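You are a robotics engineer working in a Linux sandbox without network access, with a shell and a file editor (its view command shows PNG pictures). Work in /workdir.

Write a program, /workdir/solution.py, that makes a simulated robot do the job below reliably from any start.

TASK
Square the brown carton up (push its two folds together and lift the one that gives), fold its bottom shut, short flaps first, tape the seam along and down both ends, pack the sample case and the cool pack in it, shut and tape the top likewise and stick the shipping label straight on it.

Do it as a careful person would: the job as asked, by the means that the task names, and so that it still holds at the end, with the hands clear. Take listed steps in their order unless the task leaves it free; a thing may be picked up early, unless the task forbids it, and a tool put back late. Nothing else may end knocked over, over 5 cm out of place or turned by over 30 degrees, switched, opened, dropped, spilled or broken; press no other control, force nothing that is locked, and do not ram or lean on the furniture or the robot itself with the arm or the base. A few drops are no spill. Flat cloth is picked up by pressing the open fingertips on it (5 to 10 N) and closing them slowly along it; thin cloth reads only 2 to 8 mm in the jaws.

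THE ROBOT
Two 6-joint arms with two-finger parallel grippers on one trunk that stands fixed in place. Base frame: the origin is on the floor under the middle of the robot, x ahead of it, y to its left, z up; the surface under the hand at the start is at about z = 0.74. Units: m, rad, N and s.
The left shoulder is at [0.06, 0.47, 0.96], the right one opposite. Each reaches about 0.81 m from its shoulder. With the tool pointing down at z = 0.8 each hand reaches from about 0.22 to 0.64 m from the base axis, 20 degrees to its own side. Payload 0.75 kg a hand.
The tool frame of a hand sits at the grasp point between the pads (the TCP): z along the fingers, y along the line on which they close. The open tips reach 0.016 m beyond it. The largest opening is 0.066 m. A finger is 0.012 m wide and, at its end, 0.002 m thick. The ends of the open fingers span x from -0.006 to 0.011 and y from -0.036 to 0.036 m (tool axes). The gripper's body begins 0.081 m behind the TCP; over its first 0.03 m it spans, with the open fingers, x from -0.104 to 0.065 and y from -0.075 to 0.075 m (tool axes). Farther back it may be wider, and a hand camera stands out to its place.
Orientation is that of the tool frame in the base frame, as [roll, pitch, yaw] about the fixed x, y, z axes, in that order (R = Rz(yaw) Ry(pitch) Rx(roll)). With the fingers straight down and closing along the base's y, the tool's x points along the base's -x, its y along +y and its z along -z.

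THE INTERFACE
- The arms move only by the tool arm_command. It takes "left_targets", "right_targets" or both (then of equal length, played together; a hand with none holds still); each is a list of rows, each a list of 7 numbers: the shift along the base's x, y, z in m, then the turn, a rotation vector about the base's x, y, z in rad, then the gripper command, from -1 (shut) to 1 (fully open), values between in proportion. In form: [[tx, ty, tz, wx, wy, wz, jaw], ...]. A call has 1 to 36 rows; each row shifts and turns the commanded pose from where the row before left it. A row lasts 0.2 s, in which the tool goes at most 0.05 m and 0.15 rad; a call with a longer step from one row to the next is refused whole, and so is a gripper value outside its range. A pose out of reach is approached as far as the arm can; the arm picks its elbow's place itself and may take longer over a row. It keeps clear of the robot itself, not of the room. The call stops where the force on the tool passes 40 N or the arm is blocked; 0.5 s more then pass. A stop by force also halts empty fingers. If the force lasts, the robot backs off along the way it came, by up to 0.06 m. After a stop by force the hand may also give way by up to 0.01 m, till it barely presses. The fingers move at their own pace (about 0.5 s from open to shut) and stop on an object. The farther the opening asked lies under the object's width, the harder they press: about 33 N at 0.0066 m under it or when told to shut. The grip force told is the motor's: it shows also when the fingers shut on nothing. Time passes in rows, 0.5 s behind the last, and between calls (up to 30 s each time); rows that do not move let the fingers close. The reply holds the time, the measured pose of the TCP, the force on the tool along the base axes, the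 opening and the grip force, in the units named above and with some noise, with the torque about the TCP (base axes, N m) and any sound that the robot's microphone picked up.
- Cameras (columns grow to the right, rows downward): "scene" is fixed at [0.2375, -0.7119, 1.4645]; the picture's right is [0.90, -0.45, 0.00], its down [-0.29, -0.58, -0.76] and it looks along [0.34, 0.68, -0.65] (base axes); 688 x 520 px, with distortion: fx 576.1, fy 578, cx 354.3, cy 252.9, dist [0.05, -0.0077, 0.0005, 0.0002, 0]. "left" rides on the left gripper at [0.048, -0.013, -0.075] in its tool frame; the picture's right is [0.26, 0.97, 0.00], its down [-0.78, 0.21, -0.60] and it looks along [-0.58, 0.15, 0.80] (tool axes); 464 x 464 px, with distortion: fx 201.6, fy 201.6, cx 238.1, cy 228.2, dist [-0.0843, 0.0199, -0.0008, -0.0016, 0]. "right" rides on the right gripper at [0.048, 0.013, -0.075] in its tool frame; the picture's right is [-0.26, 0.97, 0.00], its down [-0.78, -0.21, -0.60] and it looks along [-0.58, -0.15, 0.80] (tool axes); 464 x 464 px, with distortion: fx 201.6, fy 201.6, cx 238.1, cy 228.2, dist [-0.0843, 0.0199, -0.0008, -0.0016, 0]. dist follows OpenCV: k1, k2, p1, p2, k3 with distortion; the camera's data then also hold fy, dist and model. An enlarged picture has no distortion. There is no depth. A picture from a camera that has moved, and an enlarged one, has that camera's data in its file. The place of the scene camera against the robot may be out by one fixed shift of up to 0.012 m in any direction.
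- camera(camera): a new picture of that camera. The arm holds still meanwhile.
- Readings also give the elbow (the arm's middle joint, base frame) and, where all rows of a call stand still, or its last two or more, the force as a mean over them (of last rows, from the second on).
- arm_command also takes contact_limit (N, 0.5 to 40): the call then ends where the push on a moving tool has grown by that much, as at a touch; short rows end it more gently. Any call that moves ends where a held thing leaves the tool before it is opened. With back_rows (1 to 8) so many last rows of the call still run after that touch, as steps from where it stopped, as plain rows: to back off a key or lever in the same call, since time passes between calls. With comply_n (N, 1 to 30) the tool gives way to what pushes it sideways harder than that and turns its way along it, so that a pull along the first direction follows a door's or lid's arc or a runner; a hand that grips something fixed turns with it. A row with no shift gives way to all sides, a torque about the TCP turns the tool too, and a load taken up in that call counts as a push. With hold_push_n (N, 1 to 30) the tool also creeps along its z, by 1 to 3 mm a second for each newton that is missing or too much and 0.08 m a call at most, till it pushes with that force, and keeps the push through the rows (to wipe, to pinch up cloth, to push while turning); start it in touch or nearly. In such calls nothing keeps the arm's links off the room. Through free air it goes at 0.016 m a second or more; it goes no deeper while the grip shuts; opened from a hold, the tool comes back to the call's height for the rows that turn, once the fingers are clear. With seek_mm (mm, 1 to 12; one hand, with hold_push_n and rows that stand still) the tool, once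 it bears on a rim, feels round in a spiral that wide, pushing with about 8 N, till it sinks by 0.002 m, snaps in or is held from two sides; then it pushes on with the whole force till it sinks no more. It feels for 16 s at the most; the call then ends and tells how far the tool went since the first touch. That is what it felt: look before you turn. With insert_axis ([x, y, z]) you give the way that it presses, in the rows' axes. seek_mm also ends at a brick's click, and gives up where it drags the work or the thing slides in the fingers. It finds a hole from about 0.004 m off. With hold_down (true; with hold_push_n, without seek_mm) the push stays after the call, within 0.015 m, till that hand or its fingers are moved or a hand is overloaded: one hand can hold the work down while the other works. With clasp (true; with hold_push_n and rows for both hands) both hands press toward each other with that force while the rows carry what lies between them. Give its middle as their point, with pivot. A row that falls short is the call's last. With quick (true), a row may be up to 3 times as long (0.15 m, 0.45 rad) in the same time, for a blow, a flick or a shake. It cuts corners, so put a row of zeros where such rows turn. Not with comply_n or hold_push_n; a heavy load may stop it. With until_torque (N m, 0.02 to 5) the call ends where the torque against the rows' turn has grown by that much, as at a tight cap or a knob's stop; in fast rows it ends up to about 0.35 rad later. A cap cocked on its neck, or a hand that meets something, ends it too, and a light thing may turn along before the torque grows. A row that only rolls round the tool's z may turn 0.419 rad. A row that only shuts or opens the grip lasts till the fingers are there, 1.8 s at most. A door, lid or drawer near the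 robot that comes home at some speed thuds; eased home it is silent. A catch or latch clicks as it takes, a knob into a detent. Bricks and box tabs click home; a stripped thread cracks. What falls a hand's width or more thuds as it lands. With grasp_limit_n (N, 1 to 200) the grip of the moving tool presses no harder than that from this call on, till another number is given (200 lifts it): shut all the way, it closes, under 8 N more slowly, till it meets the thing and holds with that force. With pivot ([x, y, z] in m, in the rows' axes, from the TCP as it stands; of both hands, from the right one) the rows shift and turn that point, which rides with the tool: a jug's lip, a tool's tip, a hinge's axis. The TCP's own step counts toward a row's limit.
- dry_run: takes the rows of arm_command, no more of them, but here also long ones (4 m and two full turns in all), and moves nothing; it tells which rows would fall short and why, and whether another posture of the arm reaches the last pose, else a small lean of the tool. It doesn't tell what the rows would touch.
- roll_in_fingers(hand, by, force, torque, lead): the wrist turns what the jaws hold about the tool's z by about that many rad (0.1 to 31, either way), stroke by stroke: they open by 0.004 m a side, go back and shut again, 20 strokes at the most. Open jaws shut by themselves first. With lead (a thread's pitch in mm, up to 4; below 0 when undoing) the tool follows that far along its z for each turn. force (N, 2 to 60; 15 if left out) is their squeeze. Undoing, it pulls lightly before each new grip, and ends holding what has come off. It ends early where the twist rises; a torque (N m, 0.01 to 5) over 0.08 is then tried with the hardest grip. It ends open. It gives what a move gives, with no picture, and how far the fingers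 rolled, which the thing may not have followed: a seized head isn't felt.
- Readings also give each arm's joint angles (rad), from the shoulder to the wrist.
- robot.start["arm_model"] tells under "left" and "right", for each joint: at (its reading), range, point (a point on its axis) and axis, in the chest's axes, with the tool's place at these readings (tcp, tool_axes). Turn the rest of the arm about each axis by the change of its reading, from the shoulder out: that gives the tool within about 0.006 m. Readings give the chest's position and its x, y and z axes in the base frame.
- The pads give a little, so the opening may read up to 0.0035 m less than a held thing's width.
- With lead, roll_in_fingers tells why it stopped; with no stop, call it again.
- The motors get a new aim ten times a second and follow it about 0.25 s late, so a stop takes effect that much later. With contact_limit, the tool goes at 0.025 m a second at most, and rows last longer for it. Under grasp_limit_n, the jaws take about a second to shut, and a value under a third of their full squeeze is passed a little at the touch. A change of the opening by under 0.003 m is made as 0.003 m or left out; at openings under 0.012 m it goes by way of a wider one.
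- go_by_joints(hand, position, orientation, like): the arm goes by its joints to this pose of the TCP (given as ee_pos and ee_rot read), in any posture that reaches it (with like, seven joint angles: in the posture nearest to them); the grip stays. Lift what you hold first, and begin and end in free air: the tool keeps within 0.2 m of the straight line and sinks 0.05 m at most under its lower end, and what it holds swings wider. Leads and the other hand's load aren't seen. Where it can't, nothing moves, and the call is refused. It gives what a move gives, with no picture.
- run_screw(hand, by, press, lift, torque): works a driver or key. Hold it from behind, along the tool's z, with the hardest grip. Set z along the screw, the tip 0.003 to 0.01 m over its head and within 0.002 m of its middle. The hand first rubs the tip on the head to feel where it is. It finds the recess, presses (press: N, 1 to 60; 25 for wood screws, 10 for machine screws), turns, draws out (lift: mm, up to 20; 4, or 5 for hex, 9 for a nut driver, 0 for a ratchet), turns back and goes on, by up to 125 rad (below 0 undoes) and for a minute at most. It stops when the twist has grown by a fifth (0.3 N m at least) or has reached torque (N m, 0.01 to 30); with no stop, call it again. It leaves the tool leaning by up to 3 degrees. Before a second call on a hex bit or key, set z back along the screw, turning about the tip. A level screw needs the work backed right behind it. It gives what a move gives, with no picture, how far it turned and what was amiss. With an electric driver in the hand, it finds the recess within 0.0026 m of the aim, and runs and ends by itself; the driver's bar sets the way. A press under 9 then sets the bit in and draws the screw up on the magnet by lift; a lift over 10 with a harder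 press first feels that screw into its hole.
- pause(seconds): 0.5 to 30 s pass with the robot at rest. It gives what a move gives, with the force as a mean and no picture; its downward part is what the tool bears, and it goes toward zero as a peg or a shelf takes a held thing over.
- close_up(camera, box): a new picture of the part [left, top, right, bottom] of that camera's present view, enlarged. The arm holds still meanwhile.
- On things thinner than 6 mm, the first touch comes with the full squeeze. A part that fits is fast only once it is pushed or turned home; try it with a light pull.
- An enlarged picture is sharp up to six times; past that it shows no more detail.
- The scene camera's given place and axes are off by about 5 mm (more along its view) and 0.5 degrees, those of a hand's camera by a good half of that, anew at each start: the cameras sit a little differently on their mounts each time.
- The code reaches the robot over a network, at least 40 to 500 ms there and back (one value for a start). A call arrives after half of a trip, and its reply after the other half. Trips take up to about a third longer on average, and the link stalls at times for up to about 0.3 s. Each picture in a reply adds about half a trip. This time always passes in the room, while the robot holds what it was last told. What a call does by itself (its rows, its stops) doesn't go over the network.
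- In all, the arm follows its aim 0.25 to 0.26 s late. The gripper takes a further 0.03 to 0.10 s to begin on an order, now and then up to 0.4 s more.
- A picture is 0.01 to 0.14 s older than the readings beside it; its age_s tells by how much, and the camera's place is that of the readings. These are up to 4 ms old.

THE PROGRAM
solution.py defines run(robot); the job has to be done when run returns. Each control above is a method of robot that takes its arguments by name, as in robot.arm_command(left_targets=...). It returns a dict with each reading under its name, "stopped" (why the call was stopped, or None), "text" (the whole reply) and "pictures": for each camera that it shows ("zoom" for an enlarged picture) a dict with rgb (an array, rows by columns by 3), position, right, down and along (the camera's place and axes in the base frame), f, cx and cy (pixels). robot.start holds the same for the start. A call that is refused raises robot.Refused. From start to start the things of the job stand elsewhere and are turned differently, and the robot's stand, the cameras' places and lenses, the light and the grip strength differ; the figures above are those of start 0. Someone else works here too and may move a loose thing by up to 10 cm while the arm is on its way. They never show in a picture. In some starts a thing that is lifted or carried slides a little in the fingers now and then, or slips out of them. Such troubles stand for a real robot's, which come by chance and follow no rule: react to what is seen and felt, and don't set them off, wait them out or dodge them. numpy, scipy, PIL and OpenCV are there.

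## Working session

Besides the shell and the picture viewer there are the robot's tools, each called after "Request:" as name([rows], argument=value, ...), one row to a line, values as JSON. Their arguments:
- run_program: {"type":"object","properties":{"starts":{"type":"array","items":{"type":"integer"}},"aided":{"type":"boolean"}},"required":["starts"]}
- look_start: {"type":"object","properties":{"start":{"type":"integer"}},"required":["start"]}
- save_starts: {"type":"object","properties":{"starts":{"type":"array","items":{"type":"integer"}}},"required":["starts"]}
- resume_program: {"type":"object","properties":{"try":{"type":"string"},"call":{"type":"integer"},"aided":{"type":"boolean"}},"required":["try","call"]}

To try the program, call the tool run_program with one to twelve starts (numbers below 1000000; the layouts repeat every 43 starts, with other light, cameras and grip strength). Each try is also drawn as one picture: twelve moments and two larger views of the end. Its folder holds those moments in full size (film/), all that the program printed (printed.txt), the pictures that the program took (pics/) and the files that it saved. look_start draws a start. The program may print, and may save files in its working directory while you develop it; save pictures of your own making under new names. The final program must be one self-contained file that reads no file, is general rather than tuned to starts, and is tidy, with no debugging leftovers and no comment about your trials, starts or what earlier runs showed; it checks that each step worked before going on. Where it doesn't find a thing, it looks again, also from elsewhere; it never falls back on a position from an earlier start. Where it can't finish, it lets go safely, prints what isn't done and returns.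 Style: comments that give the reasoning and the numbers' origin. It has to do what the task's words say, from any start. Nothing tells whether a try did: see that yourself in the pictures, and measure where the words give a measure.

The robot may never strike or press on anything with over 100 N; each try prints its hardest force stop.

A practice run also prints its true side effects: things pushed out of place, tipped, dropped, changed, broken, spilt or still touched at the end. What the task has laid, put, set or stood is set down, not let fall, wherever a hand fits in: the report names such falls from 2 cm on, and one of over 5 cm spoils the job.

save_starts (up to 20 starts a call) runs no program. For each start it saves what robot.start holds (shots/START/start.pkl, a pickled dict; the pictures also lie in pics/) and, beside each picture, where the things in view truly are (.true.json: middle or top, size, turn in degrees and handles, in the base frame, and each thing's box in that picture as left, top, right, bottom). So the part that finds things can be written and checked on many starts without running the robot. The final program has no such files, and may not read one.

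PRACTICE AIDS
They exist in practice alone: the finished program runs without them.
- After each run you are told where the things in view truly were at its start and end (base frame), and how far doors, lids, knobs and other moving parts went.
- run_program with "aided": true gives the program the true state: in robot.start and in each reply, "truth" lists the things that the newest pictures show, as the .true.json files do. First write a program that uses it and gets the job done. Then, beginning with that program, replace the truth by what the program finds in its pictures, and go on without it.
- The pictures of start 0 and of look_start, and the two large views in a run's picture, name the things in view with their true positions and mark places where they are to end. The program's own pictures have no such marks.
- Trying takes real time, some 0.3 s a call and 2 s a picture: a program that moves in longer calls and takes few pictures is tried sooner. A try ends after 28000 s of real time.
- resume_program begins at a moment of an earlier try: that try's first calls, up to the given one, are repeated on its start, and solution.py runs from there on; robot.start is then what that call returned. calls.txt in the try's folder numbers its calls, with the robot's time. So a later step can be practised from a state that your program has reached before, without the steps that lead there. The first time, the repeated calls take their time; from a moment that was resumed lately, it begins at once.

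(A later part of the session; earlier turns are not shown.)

View /workdir/pics/sheet6.png

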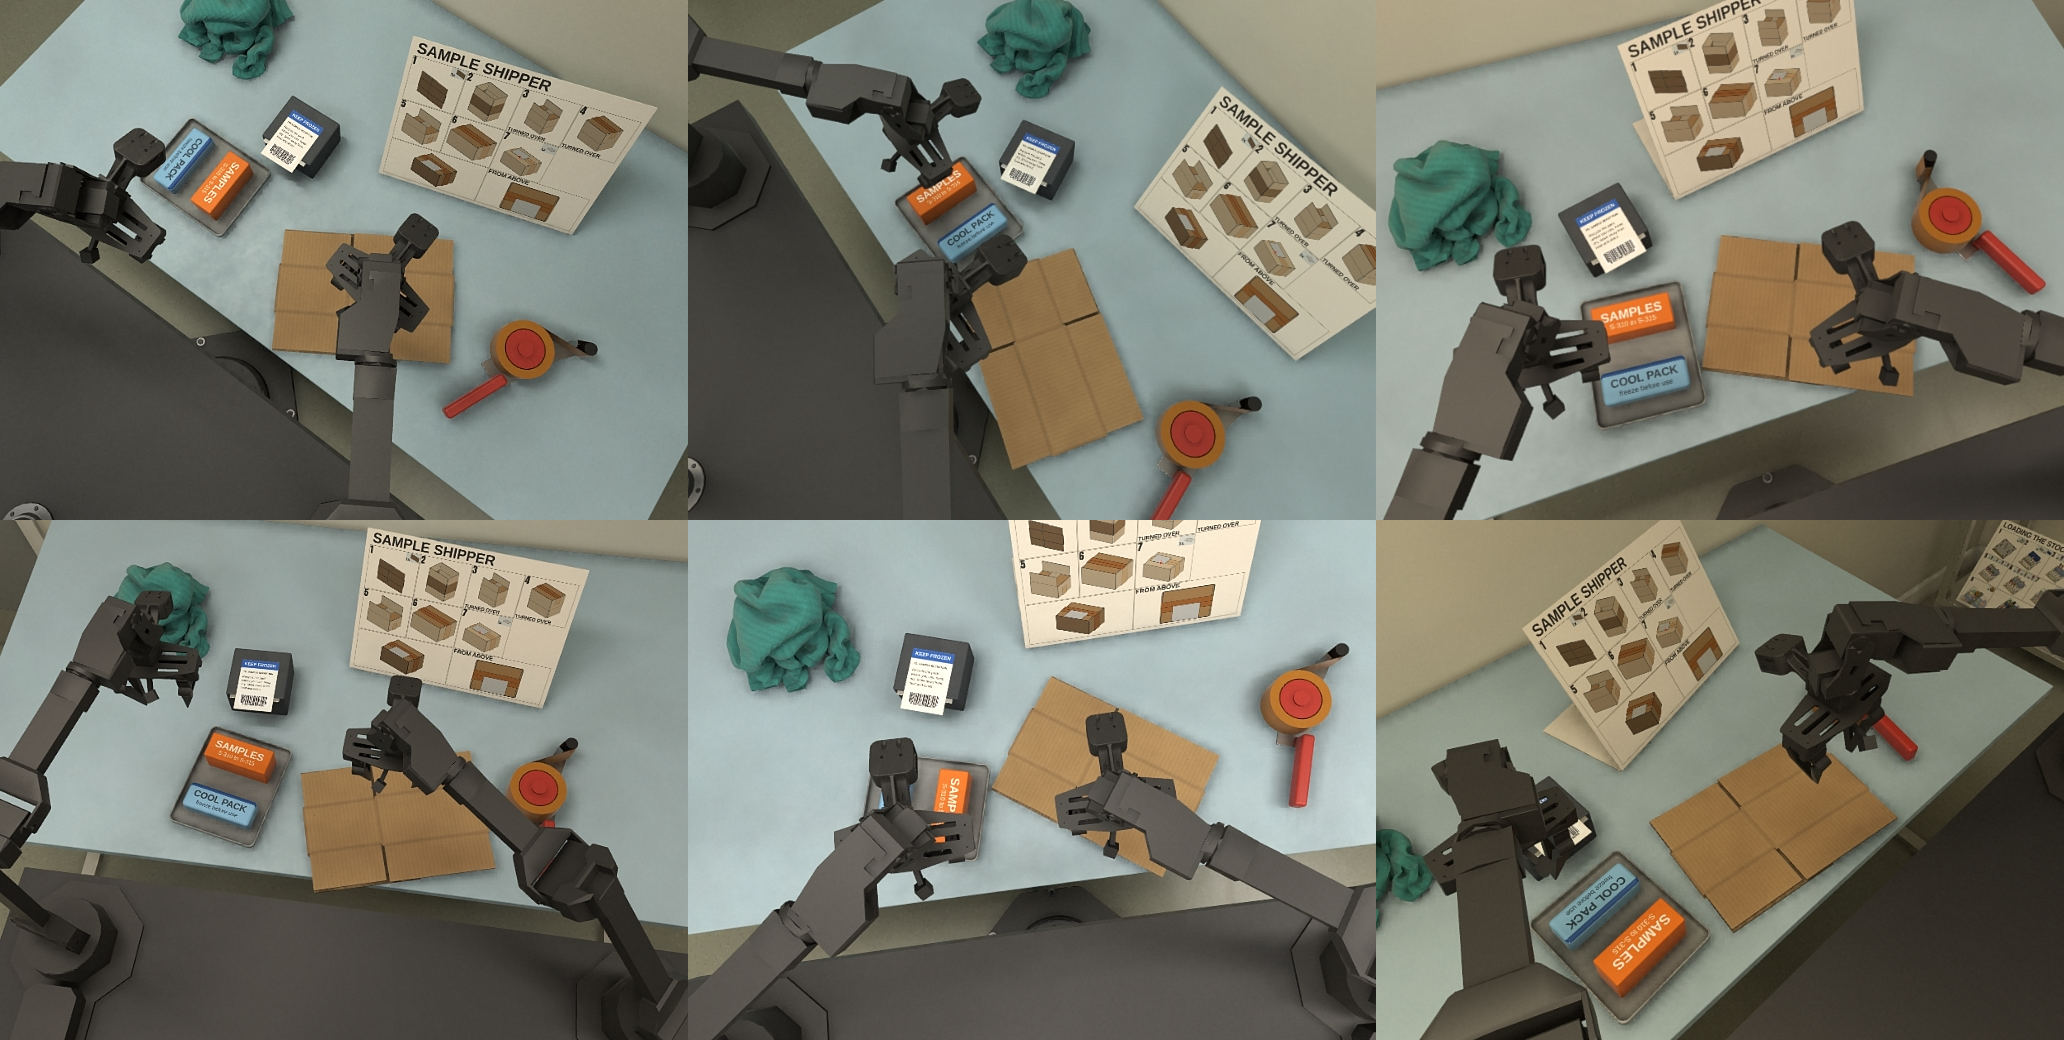

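```bash
cd /workdir; python3 - <<'E'
import json,pickle,numpy as np
for s in range(46):
    T={}
    for c in ['scene','left','right']:
        for t in json.load(open(f'shots/{s}/pics/000_{c}.true.json'))['things']: T[t['name']]=t
    d=pickle.load(open(f'shots/{s}/start.pkl','rb'))
    def f(n):
        t=T.get(n)
        if not t: return '-'*23
        return '%6.3f %6.3f %5.3f %4d'%(*t['centre'],t['yaw'])
    print(s,'C',f('brown carton'),'|S',f('sample case'),'|P',f('cool pack'),'|L',f('shipping label'),'| cam',np.round(d['pictures']['scene']['position'],2),d['pictures']['scene']['f'], np.round(d['chest position'],3))
names=set()
for s in range(46):
    for c in ['scene','left','right']:
        for t in json.load(open(f'shots/{s}/pics/000_{c}.true.json'))['things']: names.add((t['name'],str(t.get('size'))))
for n in sorted(names): print(n)
E
cat > solution.py <<'E'
import numpy as np, pickle
def run(robot):
    print(robot.start.get('truth'))
    print([m for m in dir(robot) if not m.startswith('_')])
    r=robot.close_up(camera='scene',box=[390,100,690,400])
    print(r['text']); print({k:(v if k!='rgb' else v.shape) for k,v in r['pictures']['zoom'].items()})
    r=robot.close_up(camera='scene',box=[330,370,530,520])
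    r=robot.close_up(camera='scene',box=[270,140,390,240])
    r=robot.close_up(camera='scene',box=[140,260,420,500])
    r=robot.arm_command(right_targets=[[0.01,-0.04,0,0,0,0,1]]*9)
    print(r['text']); print(r.keys()); print(r.get('truth'))
    r=robot.camera(camera='right')
    print(r['text']); print(r.keys()); print(r.get('truth'))
    r=robot.close_up(camera='right',box=[100,50,350,300])
    r=robot.dry_run(right_targets=[[0.01,-0.04,0,0,0,0,1]]*9)
    print(r)
E
```

```text
0 C  0.366 -0.053 0.742  -80 |S  0.467  0.297 0.771  -92 |P  0.363  0.301 0.761  -92 |L  0.602  0.209 0.815  -74 | cam [ 0.24 -0.71  1.46] 576.1 [-0.   -0.    0.96]
1 C  0.386 -0.147 0.742  -78 |S  0.446  0.139 0.771 -103 |P  0.344  0.163 0.761 -103 |L  0.586  0.090 0.815  -79 | cam [ 0.12 -0.28  1.77] 571.4 [0.   0.   0.96]
2 C  0.467 -0.078 0.742  -90 |S  0.458  0.246 0.771   -9 |P  0.441  0.144 0.761   -9 |L  0.636  0.140 0.815  -90 | cam [0.28 0.02 1.79] 570.3 [-0.    0.    0.96]
3 C  0.416 -0.115 0.742  -87 |S  0.388  0.117 0.771  177 |P  0.394  0.221 0.761  177 |L  0.615  0.072 0.815  -77 | cam [ 0.27 -0.31  1.78] 578.1 [-0.   -0.    0.96]
4 C ----------------------- |S  0.501  0.137 0.771  -88 |P  0.397  0.132 0.761  -88 |L  0.663  0.128 0.815 -112 | cam [ 0.3  -0.21  1.75] 547.5 [0.   0.   0.96]
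5 C  0.374  0.019 0.742 -105 |S  0.415  0.301 0.771  -96 |P  0.312  0.312 0.761  -96 |L  0.549  0.269 0.815  -82 | cam [0.29 0.15 1.73] 484.9 [-0.    0.    0.96]
6 C  0.409 -0.155 0.742  -59 |S  0.456  0.149 0.771 -179 |P  0.455  0.253 0.761 -179 |L  0.606  0.077 0.815  -88 | cam [ 0.29 -0.3   1.81] 536.4 [0.   0.   0.96]
7 C  0.412 -0.085 0.742 -106 |S  0.405  0.221 0.771    2 |P  0.410  0.117 0.761    2 |L  0.578  0.154 0.815  -62 | cam [ 0.29 -0.3   1.77] 550.8 [ 0.   -0.    0.96]
8 C  0.478 -0.057 0.742 -115 |S  0.520  0.173 0.771  -94 |P  0.416  0.181 0.761  -94 |L  0.661  0.171 0.815  -76 | cam [0.22 0.1  1.73] 590.2 [-0.    0.    0.96]
9 C  0.363  0.029 0.742  -75 |S  0.461  0.280 0.771 -102 |P  0.359  0.302 0.761 -102 |L  0.606  0.269 0.815  -89 | cam [-0.09 -0.02  2.05] 703.3 [0.   0.   0.96]
10 C ----------------------- |S  0.405  0.155 0.771  166 |P  0.430  0.256 0.761  166 |L  0.630  0.168 0.815 -107 | cam [ 0.26 -0.01  1.79] 572.0 [-0.   -0.    0.96]
11 C  0.410  0.012 0.742  -97 |S  0.365  0.249 0.771   95 |P  0.469  0.258 0.761   95 |L  0.604  0.242 0.815  -86 | cam [0.02 0.4  1.62] 610.3 [ 0.   -0.    0.96]
12 C  0.469 -0.102 0.742  -93 |S  0.445  0.135 0.771  -88 |P  0.341  0.131 0.761  -88 |L  0.610  0.096 0.815 -113 | cam [0.31 0.08 1.74] 444.0 [-0.    0.    0.96]
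13 C  0.460 -0.177 0.742 -130 |S  0.423  0.128 0.771 -176 |P  0.415  0.232 0.761 -176 |L  0.601  0.103 0.815  -74 | cam [ 0.28 -0.28  1.72] 576.9 [0.   0.   0.96]
14 C  0.384 -0.048 0.742  -53 |S  0.418  0.208 0.771  -90 |P  0.314  0.208 0.761  -90 |L  0.541  0.204 0.815  -73 | cam [-0.04 -0.06  2.06] 703.3 [ 0.   -0.    0.96]
15 C  0.417 -0.128 0.742  -90 |S  0.375  0.153 0.771   -1 |P  0.373  0.049 0.761   -1 |L  0.586  0.090 0.815  -90 | cam [ 0.25 -0.19  1.77] 560.1 [0.   0.   0.96]
16 C  0.394 -0.148 0.742  -77 |S  0.386  0.194 0.771   13 |P  0.410  0.093 0.761   13 |L  0.586  0.138 0.815 -119 | cam [ 0.21 -0.02  1.75] 553.0 [-0.   -0.    0.96]
17 C  0.422 -0.172 0.742 -114 |S  0.448  0.148 0.771 -101 |P  0.345  0.167 0.761 -101 |L  0.602  0.097 0.815 -112 | cam [ 0.17 -0.34  2.08] 703.3 [-0.   -0.    0.96]
18 C  0.407 -0.139 0.742  -70 |S  0.487  0.165 0.771  -81 |P  0.384  0.149 0.761  -81 |L  0.644  0.074 0.815  -78 | cam [ 0.29 -0.27  1.77] 572.9 [0.   0.   0.96]
19 C  0.333  0.041 0.742 -102 |S  0.341  0.344 0.771    9 |P  0.358  0.242 0.761    9 |L  0.556  0.227 0.815 -105 | cam [0.17 0.13 1.78] 519.2 [-0.   -0.    0.96]
20 C  0.348 -0.099 0.742  -60 |S  0.307  0.144 0.771   92 |P  0.410  0.148 0.761   92 |L  0.591  0.142 0.815  -92 | cam [ 0.23 -0.01  1.75] 497.8 [-0.   -0.    0.96]
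21 C  0.368 -0.186 0.742  -82 |S  0.370  0.033 0.771 -174 |P  0.358  0.137 0.761 -174 |L  0.536  0.033 0.815  -81 | cam [ 0.2  -0.18  1.75] 544.8 [-0.   -0.    0.96]
22 C  0.343 -0.108 0.742  -85 |S  0.393  0.147 0.771  -96 |P  0.290  0.159 0.761  -96 |L  0.565  0.155 0.815 -118 | cam [-0.03 -0.16  2.09] 703.3 [0.   0.   0.96]
23 C  0.467 -0.028 0.742  -90 |S  0.439  0.174 0.771 -177 |P  0.435  0.278 0.761 -177 |L  0.636  0.190 0.815  -90 | cam [0.29 0.31 1.73] 581.5 [-0.   -0.    0.96]
24 C  0.367 -0.028 0.742  -90 |S  0.414  0.220 0.771  -90 |P  0.310  0.220 0.761  -90 |L  0.536  0.190 0.815  -90 | cam [0.23 0.   1.78] 515.1 [-0.   -0.    0.96]
25 C  0.367 -0.078 0.742  -90 |S  0.380  0.214 0.771 -172 |P  0.366  0.316 0.761 -172 |L  0.536  0.140 0.815  -90 | cam [-0.09 -0.13  2.09] 703.3 [0.   0.   0.96]
26 C  0.400 -0.127 0.742  -97 |S  0.462  0.110 0.771  -89 |P  0.358  0.108 0.761  -89 |L  0.598  0.146 0.815 -108 | cam [ 0.2  -0.02  1.8 ] 499.6 [-0.   -0.    0.96]
27 C  0.367 -0.028 0.742  -90 |S  0.363  0.244 0.771  169 |P  0.383  0.346 0.761  169 |L  0.536  0.190 0.815  -90 | cam [0.08 0.24 1.76] 524.3 [-0.   -0.    0.96]
28 C  0.417 -0.078 0.742  -90 |S  0.383  0.309 0.771   13 |P  0.407  0.207 0.761   13 |L  0.586  0.140 0.815  -90 | cam [0.03 0.05 2.12] 703.3 [-0.   -0.    0.96]
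29 C  0.406 -0.194 0.742 -101 |S  0.472  0.071 0.771  -85 |P  0.368  0.062 0.761  -85 |L  0.606  0.064 0.815  -69 | cam [-0.32  0.58  1.58] 534.5 [-0.    0.    0.96]
30 C  0.418 -0.065 0.742  -62 |S  0.382  0.330 0.771   25 |P  0.426  0.236 0.761   25 |L  0.606  0.227 0.815  -68 | cam [0.1  0.35 2.05] 662.4 [ 0.   -0.    0.96]
31 C  0.408 -0.106 0.742  -86 |S  0.532  0.171 0.771  -80 |P  0.429  0.152 0.761  -80 |L  0.676  0.161 0.815  -85 | cam [ 0.34 -0.01  1.75] 380.9 [ 0.   -0.    0.96]
32 C  0.395 -0.075 0.742  -63 |S  0.419  0.179 0.771  -96 |P  0.315  0.190 0.761  -96 |L  0.552  0.142 0.815  -71 | cam [ 0.15 -0.31  1.75] 586.2 [ 0.   -0.    0.96]
33 C  0.342 -0.109 0.742  -76 |S  0.343  0.149 0.771  161 |P  0.377  0.248 0.761  161 |L  0.552  0.153 0.815  -88 | cam [-0.    0.35  1.67] 589.7 [0.   0.   0.96]
34 C  0.459 -0.137 0.742  -82 |S  0.384  0.079 0.771 -176 |P  0.377  0.183 0.761 -176 |L  0.599  0.085 0.815  -84 | cam [-0.    0.11  2.07] 703.3 [-0.    0.    0.96]
35 C  0.370  0.021 0.742 -102 |S  0.416  0.245 0.771  -96 |P  0.313  0.257 0.761  -96 |L  0.553  0.141 0.815  -96 | cam [0.1  0.13 2.14] 703.3 [-0.    0.    0.96]
36 C  0.375 -0.158 0.742  -83 |S  0.438  0.145 0.771  -83 |P  0.335  0.134 0.761  -83 |L  0.585  0.145 0.815  -94 | cam [0.23 0.13 1.7 ] 540.0 [-0.    0.    0.96]
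37 C  0.383 -0.130 0.742  -97 |S  0.390  0.197 0.771   -7 |P  0.378  0.094 0.761   -7 |L  0.574  0.082 0.815  -71 | cam [ 0.14 -0.7   1.53] 600.1 [-0.    0.    0.96]
38 C  0.345 -0.101 0.742  -53 |S  0.398  0.144 0.771 -161 |P  0.364  0.242 0.761 -161 |L  0.565  0.097 0.815  -83 | cam [ 0.11 -0.24  1.81] 565.6 [-0.   -0.    0.96]
39 C  0.367 -0.128 0.742  -90 |S  0.414  0.120 0.771  -90 |P  0.310  0.120 0.761  -90 |L  0.536  0.090 0.815  -90 | cam [-0.02  0.14  2.06] 703.3 [ 0.   -0.    0.96]
40 C  0.367 -0.078 0.742  -90 |S  0.414  0.170 0.771  -90 |P  0.310  0.170 0.761  -90 |L  0.536  0.140 0.815  -90 | cam [0.23 0.16 1.76] 516.4 [ 0.   -0.    0.96]
41 C  0.367 -0.128 0.742  -90 |S  0.414  0.120 0.771  -90 |P  0.310  0.120 0.761  -90 |L  0.536  0.090 0.815  -90 | cam [0.15 0.11 1.74] 528.6 [0.   0.   0.96]
42 C  0.367 -0.078 0.742  -90 |S  0.414  0.170 0.771  -90 |P  0.310  0.170 0.761  -90 |L  0.536  0.140 0.815  -90 | cam [ 0.08 -0.75  1.38] 607.9 [-0.    0.    0.96]
43 C  0.366 -0.053 0.742  -80 |S  0.467  0.297 0.771  -92 |P  0.363  0.300 0.761  -92 |L  0.602  0.208 0.815  -74 | cam [ 0.29 -0.21  1.81] 562.4 [-0.    0.    0.96]
44 C  0.385 -0.147 0.742  -78 |S  0.446  0.139 0.771 -103 |P  0.345  0.163 0.761 -103 |L  0.586  0.090 0.815  -79 | cam [-0.12  0.33  1.53] 618.6 [-0.   -0.    0.96]
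45 C  0.467 -0.078 0.742  -90 |S  0.458  0.246 0.771   -9 |P  0.441  0.144 0.761   -9 |L  0.636  0.140 0.815  -90 | cam [0.3  0.04 1.79] 483.4 [ 0.   -0.    0.96]
('brown carton', '[0.21, 0.101, 0.004]')
('brown carton back bottom flap', 'None')
('brown carton back top flap', 'None')
('brown carton back wall', 'None')
('brown carton front bottom flap', 'None')
('brown carton front top flap', 'None')
('brown carton inside', '[0.198, 0.133]')
('brown carton left bottom flap', 'None')
('brown carton left top flap', 'None')
('brown carton left wall', 'None')
('brown carton right bottom flap', 'None')
('brown carton right top flap', 'None')
('brown carton right wall', 'None')
('carton leaflet', '[0.42, 0.193, 0.265]')
('cold goods tray', '[0.18, 0.22, 0.016]')
('cool pack', '[0.14, 0.052, 0.034]')
('label feeder', '[0.12, 0.118, 0.075]')
('red tape gun', '[0.307, 0.125, 0.058]')
('sample case', '[0.13, 0.052, 0.054]')
('shipping label', '[0.076, 0.114, 0.0]')
('teal scrub top', 'None')
```

Request:
run_program(starts=[0], aided=true)

```text
start 0: the program crashed; ended at 0 s after 1 calls; force stops 0; side effects: none; picture: runs/005_start0/film.png
truly, at the start (base frame, m): brown carton middle [0.366, -0.053, 0.742], turned -80.0 degrees; sample case middle [0.467, 0.297, 0.771], turned -92.0 degrees; brown carton inside top [0.323, -0.06, 0.816], turned -80.0 degrees; cool pack middle [0.363, 0.301, 0.761], turned -92.0 degrees; shipping label middle [0.602, 0.209, 0.815], turned -74.0 degrees; cold goods tray middle [0.415, 0.299, 0.748], turned -92.0 degrees; brown carton left bottom flap middle [0.278, -0.035, 0.748], turned to 0.0 degrees (shut 90.0, open 0.0); brown carton front bottom flap middle [0.28, -0.068, 0.742], turned to 0.0 degrees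 (shut 90.0, open 0.0); brown carton left wall middle [0.361, -0.021, 0.748], turned to 2.0 degrees (shut 90.0, open 0.0); brown carton left top flap middle [0.443, -0.006, 0.748], turned to 0.0 degrees (shut 90.0, open 0.0); brown carton back bottom flap middle [0.305, -0.211, 0.751], turned to 0.0 degrees (shut 90.0, open 0.0); brown carton front top flap middle [0.453, -0.038, 0.742], turned to 0.0 degrees (shut 90.0, open 0.0); brown carton back wall middle [0.391, -0.196, 0.751], turned to 178.0 degrees (shut 90.0, open 0.0); label feeder middle [0.627, 0.216, 0.777], turned -74.0 degrees; brown carton right bottom flap middle [0.314, -0.242, 0.744], turned to -0.0 degrees (shut 90.0, open 0.0); brown carton right wall middle [0.397, -0.228, 0.744], turned to 2.0 degrees (shut 90.0, open 0.0)
truly, at the end (base frame, m): brown carton middle [0.366, -0.053, 0.742], turned -80.0 degrees; sample case middle [0.467, 0.297, 0.771], turned -92.0 degrees; brown carton inside top [0.323, -0.06, 0.816], turned -80.0 degrees; cool pack middle [0.363, 0.301, 0.761], turned -92.0 degrees; shipping label middle [0.602, 0.209, 0.815], turned -74.0 degrees; cold goods tray middle [0.415, 0.299, 0.748], turned -92.0 degrees; brown carton left bottom flap middle [0.278, -0.035, 0.748], turned to 0.0 degrees (shut 90.0, open 0.0); brown carton front bottom flap middle [0.28, -0.068, 0.742], turned to 0.0 degrees (shut 90.0, open 0.0); brown carton left wall middle [0.361, -0.021, 0.748], turned to 2.0 degrees (shut 90.0, open 0.0); brown carton left top flap middle [0.443, -0.006, 0.748], turned to 0.0 degrees (shut 90.0, open 0.0); brown carton back bottom flap middle [0.305, -0.211, 0.751], turned to 0.0 degrees (shut 90.0, open 0.0); brown carton front top flap middle [0.453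, -0.038, 0.742], turned to 0.0 degrees (shut 90.0, open 0.0); brown carton back wall middle [0.391, -0.196, 0.751], turned to 178.0 degrees (shut 90.0, open 0.0); label feeder middle [0.627, 0.216, 0.777], turned -74.0 degrees; brown carton right bottom flap middle [0.314, -0.242, 0.744], turned to -0.0 degrees (shut 90.0, open 0.0); brown carton right wall middle [0.397, -0.228, 0.744], turned to 2.0 degrees (shut 90.0, open 0.0)
truly, parts that move: brown carton left bottom flap turns from 90 (shut) to 0 (open) degrees: 0 at the start, 0 to 0 on the way, 0 at the end; brown carton front bottom flap turns from 90 (shut) to 0 (open) degrees: 0 at the start, 0 to 0 on the way, 0 at the end; brown carton left wall turns from 90 (shut) to 0 (open) degrees: 2 at the start, 2 to 2 on the way, 2 at the end; brown carton left top flap turns from 90 (shut) to 0 (open) degrees: 0 at the start, 0 to 0 on the way, 0 at the end; brown carton back bottom flap turns from 90 (shut) to 0 (open) degrees: 0 at the start, 0 to 0 on the way, 0 at the end; brown carton front top flap turns from 90 (shut) to 0 (open) degrees: 0 at the start, 0 to 0 on the way, 0 at the end; brown carton back wall turns from 90 (shut) to 0 (open) degrees: 178 at the start, 178 to 178 on the way, 178 at the end; brown carton right bottom flap turns from 90 (shut) to 0 (open) degrees: -0 at the start, -0 to -0 on the way, -0 at the end
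, 'shut_open': [90.0, 0.0]}, {'name': 'brown carton front bottom flap', 'centre': [0.28, -0.068, 0.742], 'handles': [[0.246, -0.039, 0.742]], 'moves': 'turns', 'axis': [-0.17, 0.99, 0.0], 'pivot': [0.317, -0.061, 0.742], 'now': 0.0, 'shut_open': [90.0, 0.0]}, {'name': 'brown carton left wall', 'centre': [0.361, -0.021, 0.748], 'moves': 'turns', 'axis': [-0.99, -0.17, 0.0], 'pivot': [0.373, -0.092, 0.749], 'now': 2.0, 'shut_open': [90.0, 0.0]}, {'name': 'brown carton left top flap', 'centre': [0.443, -0.006, 0.748], 'handles': [[0.471, -0.001, 0.748]], 'moves': 'turns', 'axis': [-0.17, 0.98, -0.03], 'pivot': [0.407, -0.013, 0.748], 'now': 0.0, 'shut_open': [90.0, 0.0]}, {'name': 'brown carton back bottom flap', 'centre': [0.305, -0.211, 0.751], 'handles': [[0.283, -0.249, 0.751]], 'moves': 'turns', 'axis': [0.17, -0.99, 0.0], 'pivot': [0.341, -0.204, 0.751], 'now': 0.0, 'shut_open': [90.0, 0.0]}, {'name': 'brown carton front top flap', 'centre': [0.453, -0.038, 0.742], 'handles': [[0.481, -0.033, 0.742]], 'moves': 'turns', 'axis': [0.17, -0.99, 0.0], 'pivot': [0.416, -0.044, 0.742], 'now': 0.0, 'shut_open': [90.0, 0.0]}, {'name': 'brown carton back wall', 'centre': [0.391, -0.196, 0.751], 'moves': 'turns', 'axis': [-0.99, -0.17, 0.0], 'pivot': [0.409, -0.299, 0.749], 'now': 178.0, 'shut_open': [90.0, 0.0]}, {'name': 'label feeder', 'centre': [0.627, 0.216, 0.777], 'size': [0.12, 0.118, 0.075], 'yaw': -74.0, 'tilt': 0, 'foot_top_z': [0.74, 0.815]}, {'name': 'brown carton right bottom flap', 'centre': [0.314, -0.242, 0.744], 'handles': [[0.282, -0.224, 0.743]], 'moves': 'turns', 'axis': [-0.17, 0.98, -0.03], 'pivot': [0.351, -0.236, 0.744], 'now': -0.0, 'shut_open': [90.0, 0.0]}, {'name': 'brown carton right wall', 'centre': [0.397, -0.228, 0.744], 'moves': 'turns', 'axis':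 [-0.99, -0.17, 0.0], 'pivot': [0.384, -0.156, 0.743], 'now': 2.0, 'shut_open': [90.0, 0.0]}]
['Refused', 'start']
Traceback (most recent call last):
  File "solution.py", line 5, in run
    r=robot.close_up(camera='scene',box=[390,100,690,400])
Refused: 690 is not a number from 0 to 688
```

```bash
cd /workdir; cat > solution.py <<'E'
import numpy as np, pickle, sys
def run(robot):
    sys.stdout=open('log.txt','w')
    r=robot.close_up(camera='scene',box=[390,100,688,400])
    print(r['text']); print({k:(v if k!='rgb' else v.shape) for k,v in r['pictures']['zoom'].items()})
    r=robot.close_up(camera='scene',box=[330,370,530,520])
    r=robot.close_up(camera='scene',box=[270,140,390,240])
    r=robot.close_up(camera='scene',box=[140,260,420,500])
    r=robot.arm_command(right_targets=[[0.01,-0.04,0,0,0,0,1]]*9)
    print(r['text']); print(r.keys()); print([t['name'] for t in r.get('truth',[])])
    r=robot.camera(camera='right')
    print(r['text']); print(r.keys()); print([t for t in r.get('truth') if 'gun' in t['name']])
    r=robot.close_up(camera='right',box=[100,50,350,300])
    r=robot.dry_run(right_targets=[[0.01,-0.04,0,0,0,0,1]]*9)
    print(r)
    sys.stdout.flush()
E
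```

```text
(no output)
```

Request:
run_program(starts=[0], aided=true)

```text
start 0: the program ran to its end; ended at 3 s after 8 calls; force stops 0; side effects: none; picture: runs/006_start0/film.png
truly, at the start (base frame, m): brown carton middle [0.366, -0.053, 0.742], turned -80.0 degrees; sample case middle [0.467, 0.297, 0.771], turned -92.0 degrees; brown carton inside top [0.323, -0.06, 0.816], turned -80.0 degrees; cool pack middle [0.363, 0.301, 0.761], turned -92.0 degrees; shipping label middle [0.602, 0.209, 0.815], turned -74.0 degrees; cold goods tray middle [0.415, 0.299, 0.748], turned -92.0 degrees; brown carton left bottom flap middle [0.278, -0.035, 0.748], turned to 0.0 degrees (shut 90.0, open 0.0); brown carton front bottom flap middle [0.28, -0.068, 0.742], turned to 0.0 degrees (shut 90.0, open 0.0); brown carton left wall middle [0.361, -0.021, 0.748], turned to 2.0 degrees (shut 90.0, open 0.0); brown carton left top flap middle [0.443, -0.006, 0.748], turned to 0.0 degrees (shut 90.0, open 0.0); brown carton back bottom flap middle [0.305, -0.211, 0.751], turned to 0.0 degrees (shut 90.0, open 0.0); brown carton front top flap middle [0.453, -0.038, 0.742], turned to 0.0 degrees (shut 90.0, open 0.0); brown carton back wall middle [0.391, -0.196, 0.751], turned to 178.0 degrees (shut 90.0, open 0.0); label feeder middle [0.627, 0.216, 0.777], turned -74.0 degrees; brown carton right bottom flap middle [0.314, -0.242, 0.744], turned to -0.0 degrees (shut 90.0, open 0.0); brown carton right wall middle [0.397, -0.228, 0.744], turned to 2.0 degrees (shut 90.0, open 0.0)
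truly, at the end (base frame, m): brown carton middle [0.366, -0.053, 0.742], turned -80.0 degrees; sample case middle [0.467, 0.297, 0.771], turned -92.0 degrees; brown carton inside top [0.323, -0.06, 0.816], turned -80.0 degrees; cool pack middle [0.363, 0.301, 0.761], turned -92.0 degrees; shipping label middle [0.602, 0.209, 0.815], turned -74.0 degrees; cold goods tray middle [0.415, 0.299, 0.748], turned -92.0 degrees; red tape gun middle [0.463, -0.362, 0.769], turned 3.0 degrees; brown carton right bottom flap middle [0.314, -0.242, 0.744], turned to -0.0 degrees (shut 90.0, open 0.0); brown carton right wall middle [0.397, -0.228, 0.744], turned to 2.0 degrees (shut 90.0, open 0.0); brown carton back bottom flap middle [0.305, -0.211, 0.751], turned to 0.0 degrees (shut 90.0, open 0.0); brown carton back wall middle [0.391, -0.196, 0.751], turned to 178.0 degrees (shut 90.0, open 0.0); brown carton left wall middle [0.361, -0.021, 0.748], turned to 2.0 degrees (shut 90.0, open 0.0); brown carton left top flap middle [0.443, -0.006, 0.748], turned to 0.0 degrees (shut 90.0, open 0.0); label feeder middle [0.627, 0.216, 0.777], turned -74.0 degrees; brown carton right top flap middle [0.479, -0.213, 0.744], turned to -0.0 degrees (shut 90.0, open 0.0); brown carton left bottom flap middle [0.278, -0.035, 0.748], turned to 0.0 degrees (shut 90.0, open 0.0)
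truly, parts that move: brown carton left bottom flap turns from 90 (shut) to 0 (open) degrees: 0 at the start, 0 to 0 on the way, 0 at the end; brown carton front bottom flap turns from 90 (shut) to 0 (open) degrees: 0 at the start, 0 to 0 on the way, 0 at the end; brown carton left wall turns from 90 (shut) to 0 (open) degrees: 2 at the start, 2 to 2 on the way, 2 at the end; brown carton left top flap turns from 90 (shut) to 0 (open) degrees: 0 at the start, 0 to 0 on the way, 0 at the end; brown carton back bottom flap turns from 90 (shut) to 0 (open) degrees: 0 at the start, 0 to 0 on the way, 0 at the end; brown carton front top flap turns from 90 (shut) to 0 (open) degrees: 0 at the start, 0 to 0 on the way, 0 at the end; brown carton back wall turns from 90 (shut) to 0 (open) degrees: 178 at the start, 178 to 178 on the way, 178 at the end; brown carton right bottom flap turns from 90 (shut) to 0 (open) degrees: -0 at the start, -0 to -0 on the way, -0 at the end
```

```bash
cd /workdir; ls -R runs/006_start0 | head -50; cat runs/006_start0/log.txt; cat runs/006_start0/calls.txt; ls
```

```text
runs/006_start0:
calls.txt
film
film.png
log.txt
pics
printed.txt
solution.py

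runs/006_start0/film:
00_0s.png
01_0s.png
02_0s.png
03_0s.png
04_0s.png
05_0s.png
06_3s.png
07_3s.png
08_3s.png
09_3s.png
10_3s.png
11_3s.png

runs/006_start0/pics:
000_left.json
000_left.png
000_right.json
000_right.png
000_scene.json
000_scene.png
001_zoom.json
001_zoom.png
002_zoom.json
002_zoom.png
003_zoom.json
003_zoom.png
004_zoom.json
004_zoom.png
006_right.json
006_right.png
007_zoom.json
007_zoom.png
1.73 times; it has an f, cx and cy of its own
{'position': array([ 0.2375, -0.7119,  1.4645]), 'right': array([ 0.8955, -0.4451,  0.    ]), 'down': array([-0.2878, -0.579 , -0.7628]), 'along': array([ 0.3395,  0.6831, -0.6466]), 'f': 997.5, 'cx': 73.3, 'cy': 262.9, 'age_s': 0.019, 'rgb': (516, 688, 3)}
t: 2.9
left_ee_pos: [0.3611, 0.2091, 1.012]
left_ee_rot: [3.133, -0.011, 3.14]
left_contact_force: [0.1, 0.4, 0.9]
left_wrist_torque: [0.01, -0.02, 0.0]
left_grip_width: 0.0659
left_gripper_force: 0.1
left_joint angles: [0.714, 0.148, 0.0, 1.543, 0.002, 1.464, 0.71]
left_elbow: [0.138, 0.4021, 1.2481]
right_ee_pos: [0.3772, -0.3991, 1.0398]
right_ee_rot: [3.14, -0.023, -3.138]
right_contact_force: [5.1, 1.0, 1.9]
right_wrist_torque: [-0.03, 0.15, 0.02]
right_grip_width: 0.0659
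right_gripper_force: 0.0
right_joint angles: [0.216, -0.096, 0.0, 1.749, 0.005, 1.51, 0.211]
right_elbow: [0.09, -0.463, 1.264]
right joints allow a turn about the tool's z of: [2.793, -3.142]
chest position: [-0.0, -0.0001, 0.9602]
chest axes: [[1.0, 0.0, 0.0], [0.0, 1.0, 0.0], [0.0, 0.0, 1.0]]
dict_keys(['stopped', 'text', 't', 'left_ee_pos', 'left_ee_rot', 'left_contact_force', 'left_wrist_torque', 'left_grip_width', 'left_gripper_force', 'left_joint angles', 'left_elbow', 'right_ee_pos', 'right_ee_rot', 'right_contact_force', 'right_wrist_torque', 'right_grip_width', 'right_gripper_force', 'right_joint angles', 'right_elbow', "right joints allow a turn about the tool's z of", 'chest position', 'chest axes', 'truth', 'pictures'])
['brown carton', 'sample case', 'brown carton inside', 'cool pack', 'shipping label', 'cold goods tray', 'red tape gun', 'brown carton right bottom flap', 'brown carton right wall', 'brown carton back bottom flap', 'brown carton back wall', 'brown carton left wall', 'brown carton left top flap', 'label feeder', 'brown carton right top flap', 'brown carton left bottom flap']
taken
dict_keys(['stopped', 'text', 'taken', 'truth', 'pictures'])
[{'name': 'red tape gun', 'centre': [0.463, -0.362, 0.769], 'size': [0.307, 0.125, 0.058], 'yaw': 3.0, 'tilt': 0, 'foot_top_z': [0.74, 0.798], 'handles': [[0.371, -0.384, 0.769]]}]
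{'stopped': None, 'text': 'every row is in reach', 'every row is in reach': '', 'truth': [{'name': 'brown carton', 'centre': [0.366, -0.053, 0.742], 'size': [0.21, 0.101, 0.004], 'yaw': -80.0, 'tilt': 0, 'foot_top_z': [0.74, 0.743]}, {'name': 'sample case', 'centre': [0.467, 0.297, 0.771], 'size': [0.13, 0.052, 0.054], 'yaw': -92.0, 'tilt': 0, 'foot_top_z': [0.744, 0.798]}, {'name': 'brown carton inside', 'top': [0.323, -0.06, 0.816], 'size': [0.198, 0.133], 'yaw': -80.0}, {'name': 'cool pack', 'centre': [0.363, 0.301, 0.761], 'size': [0.14, 0.052, 0.034], 'yaw': -92.0, 'tilt': 0, 'foot_top_z': [0.744, 0.778]}, {'name': 'shipping label', 'centre': [0.602, 0.209, 0.815], 'size': [0.076, 0.114, 0.0], 'yaw': -74.0, 'tilt': 0, 'foot_top_z': [0.814, 0.816]}, {'name': 'cold goods tray', 'centre': [0.415, 0.299, 0.748], 'size': [0.18, 0.22, 0.016], 'yaw': -92.0, 'tilt': 0, 'foot_top_z': [0.74, 0.756]}, {'name': 'red tape gun', 'centre': [0.463, -0.362, 0.769], 'size': [0.307, 0.125, 0.058], 'yaw': 3.0, 'tilt': 0, 'foot_top_z': [0.74, 0.798], 'handles': [[0.371, -0.384, 0.769]]}, {'name': 'brown carton right bottom flap', 'centre': [0.314, -0.242, 0.744], 'handles': [[0.282, -0.224, 0.743]], 'moves': 'turns', 'axis': [-0.17, 0.98, -0.03], 'pivot': [0.351, -0.236, 0.744], 'now': -0.0, 'shut_open': [90.0, 0.0]}, {'name': 'brown carton right wall', 'centre': [0.397, -0.228, 0.744], 'moves': 'turns', 'axis': [-0.99, -0.17, 0.0], 'pivot': [0.384, -0.156, 0.743], 'now': 2.0, 'shut_open': [90.0, 0.0]}, {'name': 'brown carton back bottom flap', 'centre': [0.305, -0.211, 0.751], 'handles': [[0.283, -0.249, 0.751]], 'moves': 'turns', 'axis': [0.17, -0.99, 0.0], 'pivot': [0.341, -0.204, 0.751], 'now': 0.0, 'shut_open': [90.0, 0.0]}, {'name': 'brown carton back wall', 'centre': [0.391, -0.196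, 0.751], 'moves': 'turns', 'axis': [-0.99, -0.17, 0.0], 'pivot': [0.409, -0.299, 0.749], 'now': 178.0, 'shut_open': [90.0, 0.0]}, {'name': 'brown carton left wall', 'centre': [0.361, -0.021, 0.748], 'moves': 'turns', 'axis': [-0.99, -0.17, 0.0], 'pivot': [0.373, -0.092, 0.749], 'now': 2.0, 'shut_open': [90.0, 0.0]}, {'name': 'brown carton left top flap', 'centre': [0.443, -0.006, 0.748], 'handles': [[0.471, -0.001, 0.748]], 'moves': 'turns', 'axis': [-0.17, 0.98, -0.03], 'pivot': [0.407, -0.013, 0.748], 'now': 0.0, 'shut_open': [90.0, 0.0]}, {'name': 'label feeder', 'centre': [0.627, 0.216, 0.777], 'size': [0.12, 0.118, 0.075], 'yaw': -74.0, 'tilt': 0, 'foot_top_z': [0.74, 0.815]}, {'name': 'brown carton right top flap', 'centre': [0.479, -0.213, 0.744], 'handles': [[0.507, -0.208, 0.744]], 'moves': 'turns', 'axis': [0.17, -0.98, 0.03], 'pivot': [0.443, -0.22, 0.744], 'now': -0.0, 'shut_open': [90.0, 0.0]}, {'name': 'brown carton left bottom flap', 'centre': [0.278, -0.035, 0.748], 'handles': [[0.254, -0.063, 0.749]], 'moves': 'turns', 'axis': [0.17, -0.98, 0.03], 'pivot': [0.315, -0.029, 0.748], 'now': 0.0, 'shut_open': [90.0, 0.0]}], 'pictures': {}}
1 0.1 s close_up
2 0.2 s close_up
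3 0.3 s close_up
4 0.5 s close_up
5 2.9 s arm_command
6 3.0 s camera
7 3.1 s close_up
8 3.3 s dry_run
pics
runs
shots
solution.py
start0
```

View /workdir/runs/006_start0/pics/001_zoom.png

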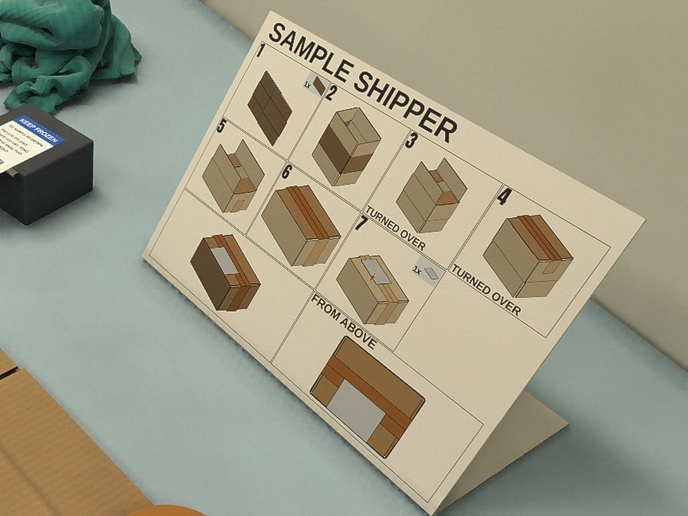

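View /workdir/runs/006_start0/pics/002_zoom.png

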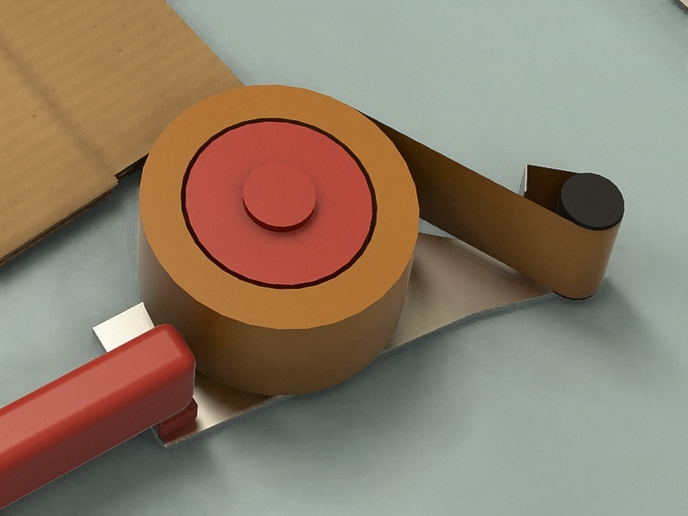

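View /workdir/runs/006_start0/pics/003_zoom.png

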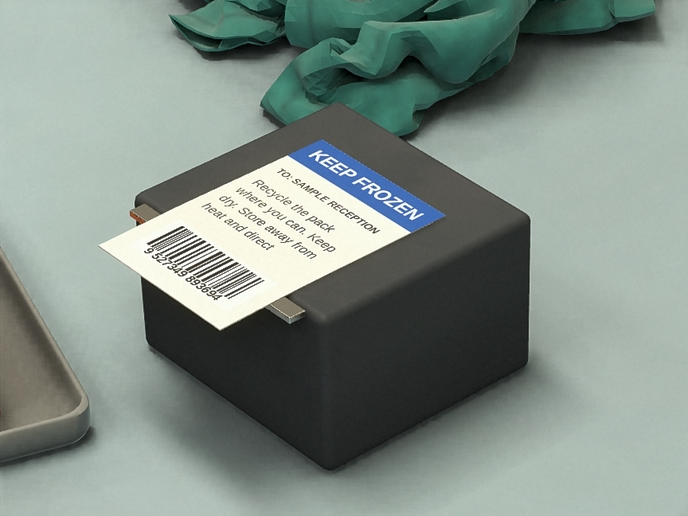

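View /workdir/runs/006_start0/pics/007_zoom.png

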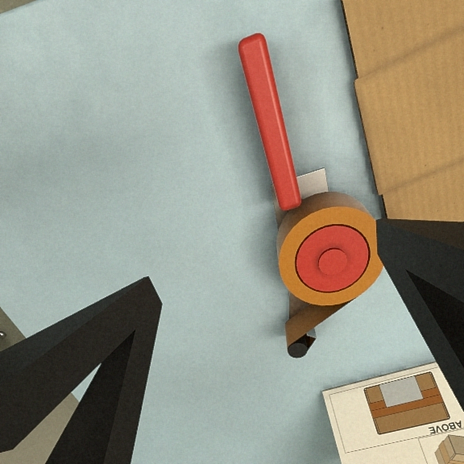

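View /workdir/runs/006_start0/film.png

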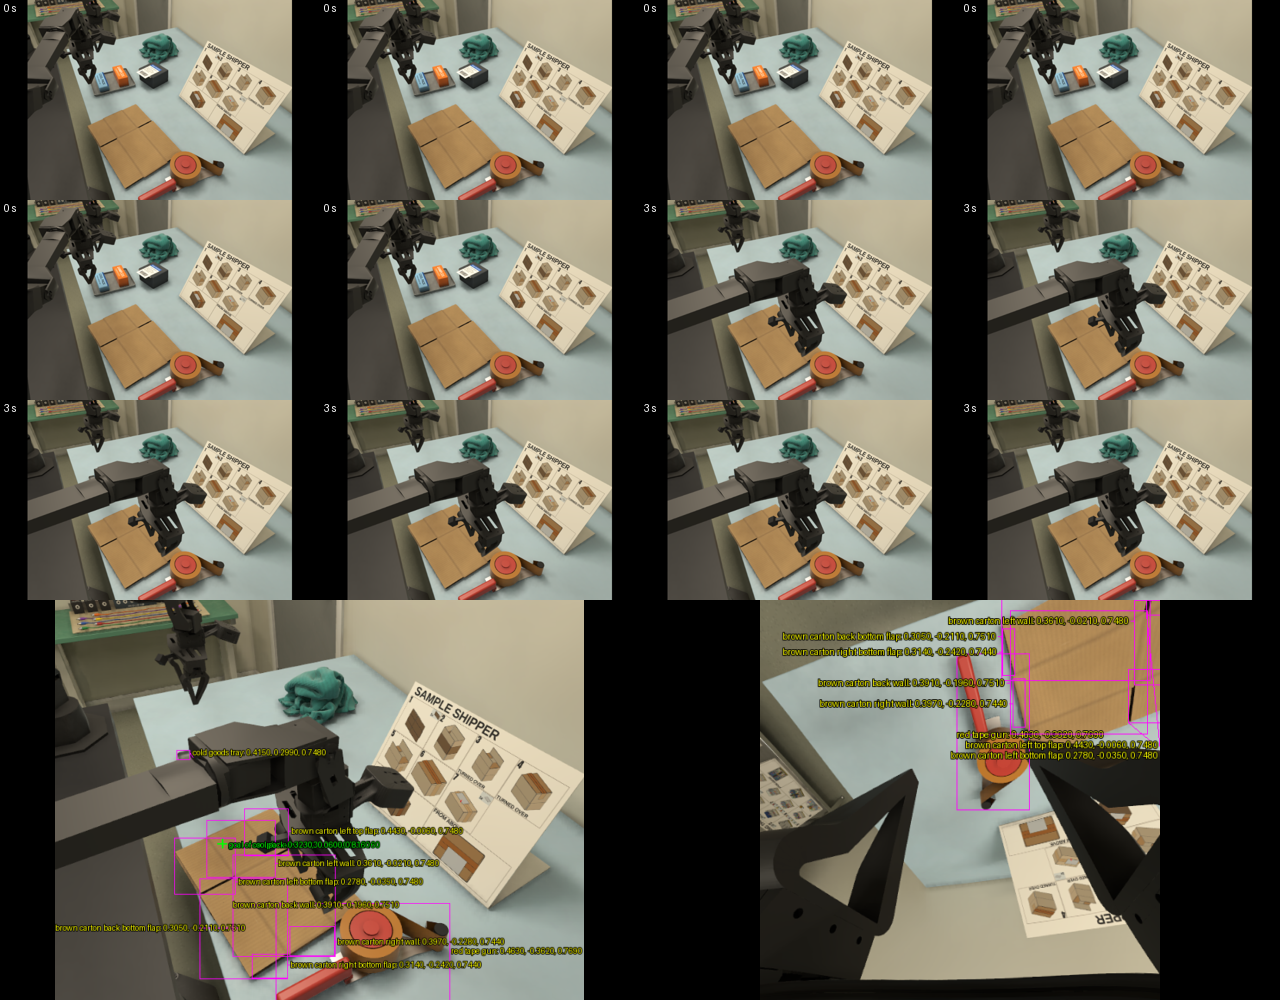

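```bash
cd /workdir; cat > solution.py <<'E'
import numpy as np, pickle, sys
def run(robot):
    sys.stdout=open('log.txt','w')
    r=robot.arm_command(right_targets=[[-0.01,-0.04,0.01,0,0,0,1]]*9,left_targets=[[-0.01,0.04,0.01,0,0,0,1]]*9)
    r=robot.camera(camera='scene')
    r=robot.close_up(camera='scene',box=[390,10,530,115])
    r=robot.close_up(camera='scene',box=[510,40,650,145])
    r=robot.close_up(camera='scene',box=[390,90,590,210])
    r=robot.close_up(camera='scene',box=[490,255,630,360])
    r=robot.close_up(camera='scene',box=[550,255,620,310])
    r=robot.close_up(camera='scene',box=[510,330,580,385])
    sys.stdout.flush()
E
```

```text
(no output)
```

Request:
run_program(starts=[1])

```text
start 1: the program ran to its end; ended at 8 s after 8 calls; force stops 0; side effects: none; picture: runs/007_start1/film.png
truly, at the start (base frame, m): brown carton middle [0.386, -0.147, 0.742], turned -78.0 degrees; sample case middle [0.446, 0.139, 0.771], turned -103.0 degrees; brown carton inside top [0.342, -0.156, 0.816], turned -78.0 degrees; cool pack middle [0.344, 0.163, 0.761], turned -103.0 degrees; shipping label middle [0.586, 0.09, 0.815], turned -79.0 degrees; brown carton back bottom flap middle [0.331, -0.307, 0.751], turned to 0.0 degrees (shut 90.0, open 0.0); brown carton back wall middle [0.416, -0.288, 0.751], turned to 178.0 degrees (shut 90.0, open 0.0); brown carton front bottom flap middle [0.3, -0.165, 0.742], turned to 0.0 degrees (shut 90.0, open 0.0); brown carton left bottom flap middle [0.297, -0.132, 0.748], turned to 0.0 degrees (shut 90.0, open 0.0); cold goods tray middle [0.395, 0.151, 0.748], turned -103.0 degrees; brown carton left wall middle [0.379, -0.115, 0.748], turned to 2.0 degrees (shut 90.0, open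 0.0); brown carton back top flap middle [0.502, -0.27, 0.751], turned to 0.0 degrees (shut 90.0, open 0.0); brown carton front top flap middle [0.471, -0.128, 0.742], turned to 0.0 degrees (shut 90.0, open 0.0); brown carton left top flap middle [0.46, -0.097, 0.748], turned to 0.0 degrees (shut 90.0, open 0.0); label feeder middle [0.612, 0.095, 0.777], turned -79.0 degrees; red tape gun middle [0.47, -0.502, 0.769], turned 4.0 degrees
truly, at the end (base frame, m): brown carton middle [0.386, -0.147, 0.742], turned -78.0 degrees; sample case middle [0.446, 0.139, 0.771], turned -103.0 degrees; brown carton inside top [0.342, -0.156, 0.816], turned -78.0 degrees; cool pack middle [0.344, 0.163, 0.761], turned -103.0 degrees; shipping label middle [0.586, 0.09, 0.815], turned -79.0 degrees; red tape gun middle [0.47, -0.502, 0.769], turned 4.0 degrees; brown carton right bottom flap middle [0.341, -0.338, 0.744], turned to -0.0 degrees (shut 90.0, open 0.0)
truly, parts that move: brown carton back bottom flap turns from 90 (shut) to 0 (open) degrees: 0 at the start, 0 to 0 on the way, 0 at the end; brown carton back wall turns from 90 (shut) to 0 (open) degrees: 178 at the start, 178 to 178 on the way, 178 at the end; brown carton front bottom flap turns from 90 (shut) to 0 (open) degrees: 0 at the start, 0 to 0 on the way, 0 at the end; brown carton left bottom flap turns from 90 (shut) to 0 (open) degrees: 0 at the start, 0 to 0 on the way, 0 at the end; brown carton left wall turns from 90 (shut) to 0 (open) degrees: 2 at the start, 2 to 2 on the way, 2 at the end; brown carton back top flap turns from 90 (shut) to 0 (open) degrees: 0 at the start, 0 to 0 on the way, 0 at the end; brown carton front top flap turns from 90 (shut) to 0 (open) degrees: 0 at the start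, 0 to 0 on the way, 0 at the end; brown carton left top flap turns from 90 (shut) to 0 (open) degrees: 0 at the start, 0 to 0 on the way, 0 at the end
```

```bash
cd /workdir; cat > sheet.py <<'E'
import sys,glob
from PIL import Image, ImageDraw
def sheet(files,out,cols=3,w=None):
    ims=[Image.open(f).convert('RGB') for f in files]
    w=w or max(i.width for i in ims)
    ims=[i.resize((w,int(i.height*w/i.width))) if i.width>w else i for i in ims]
    h=max(i.height for i in ims)
    rows=(len(ims)+cols-1)//cols
    W=Image.new('RGB',(w*cols,h*rows))
    for k,(i,f) in enumerate(zip(ims,files)):
        W.paste(i,((k%cols)*w,(k//cols)*h))
        ImageDraw.Draw(W).text(((k%cols)*w+3,(k//cols)*h+3),f.split('/')[-1],fill=(255,255,0))
    W.save(out)
if __name__=='__main__':
    sheet(sys.argv[3:],'/workdir/pics/s.png',int(sys.argv[1]),int(sys.argv[2]) or None)
E
python3 sheet.py 3 0 runs/007_start1/pics/00[3-8]_zoom.png
```

```text
(no output)
```

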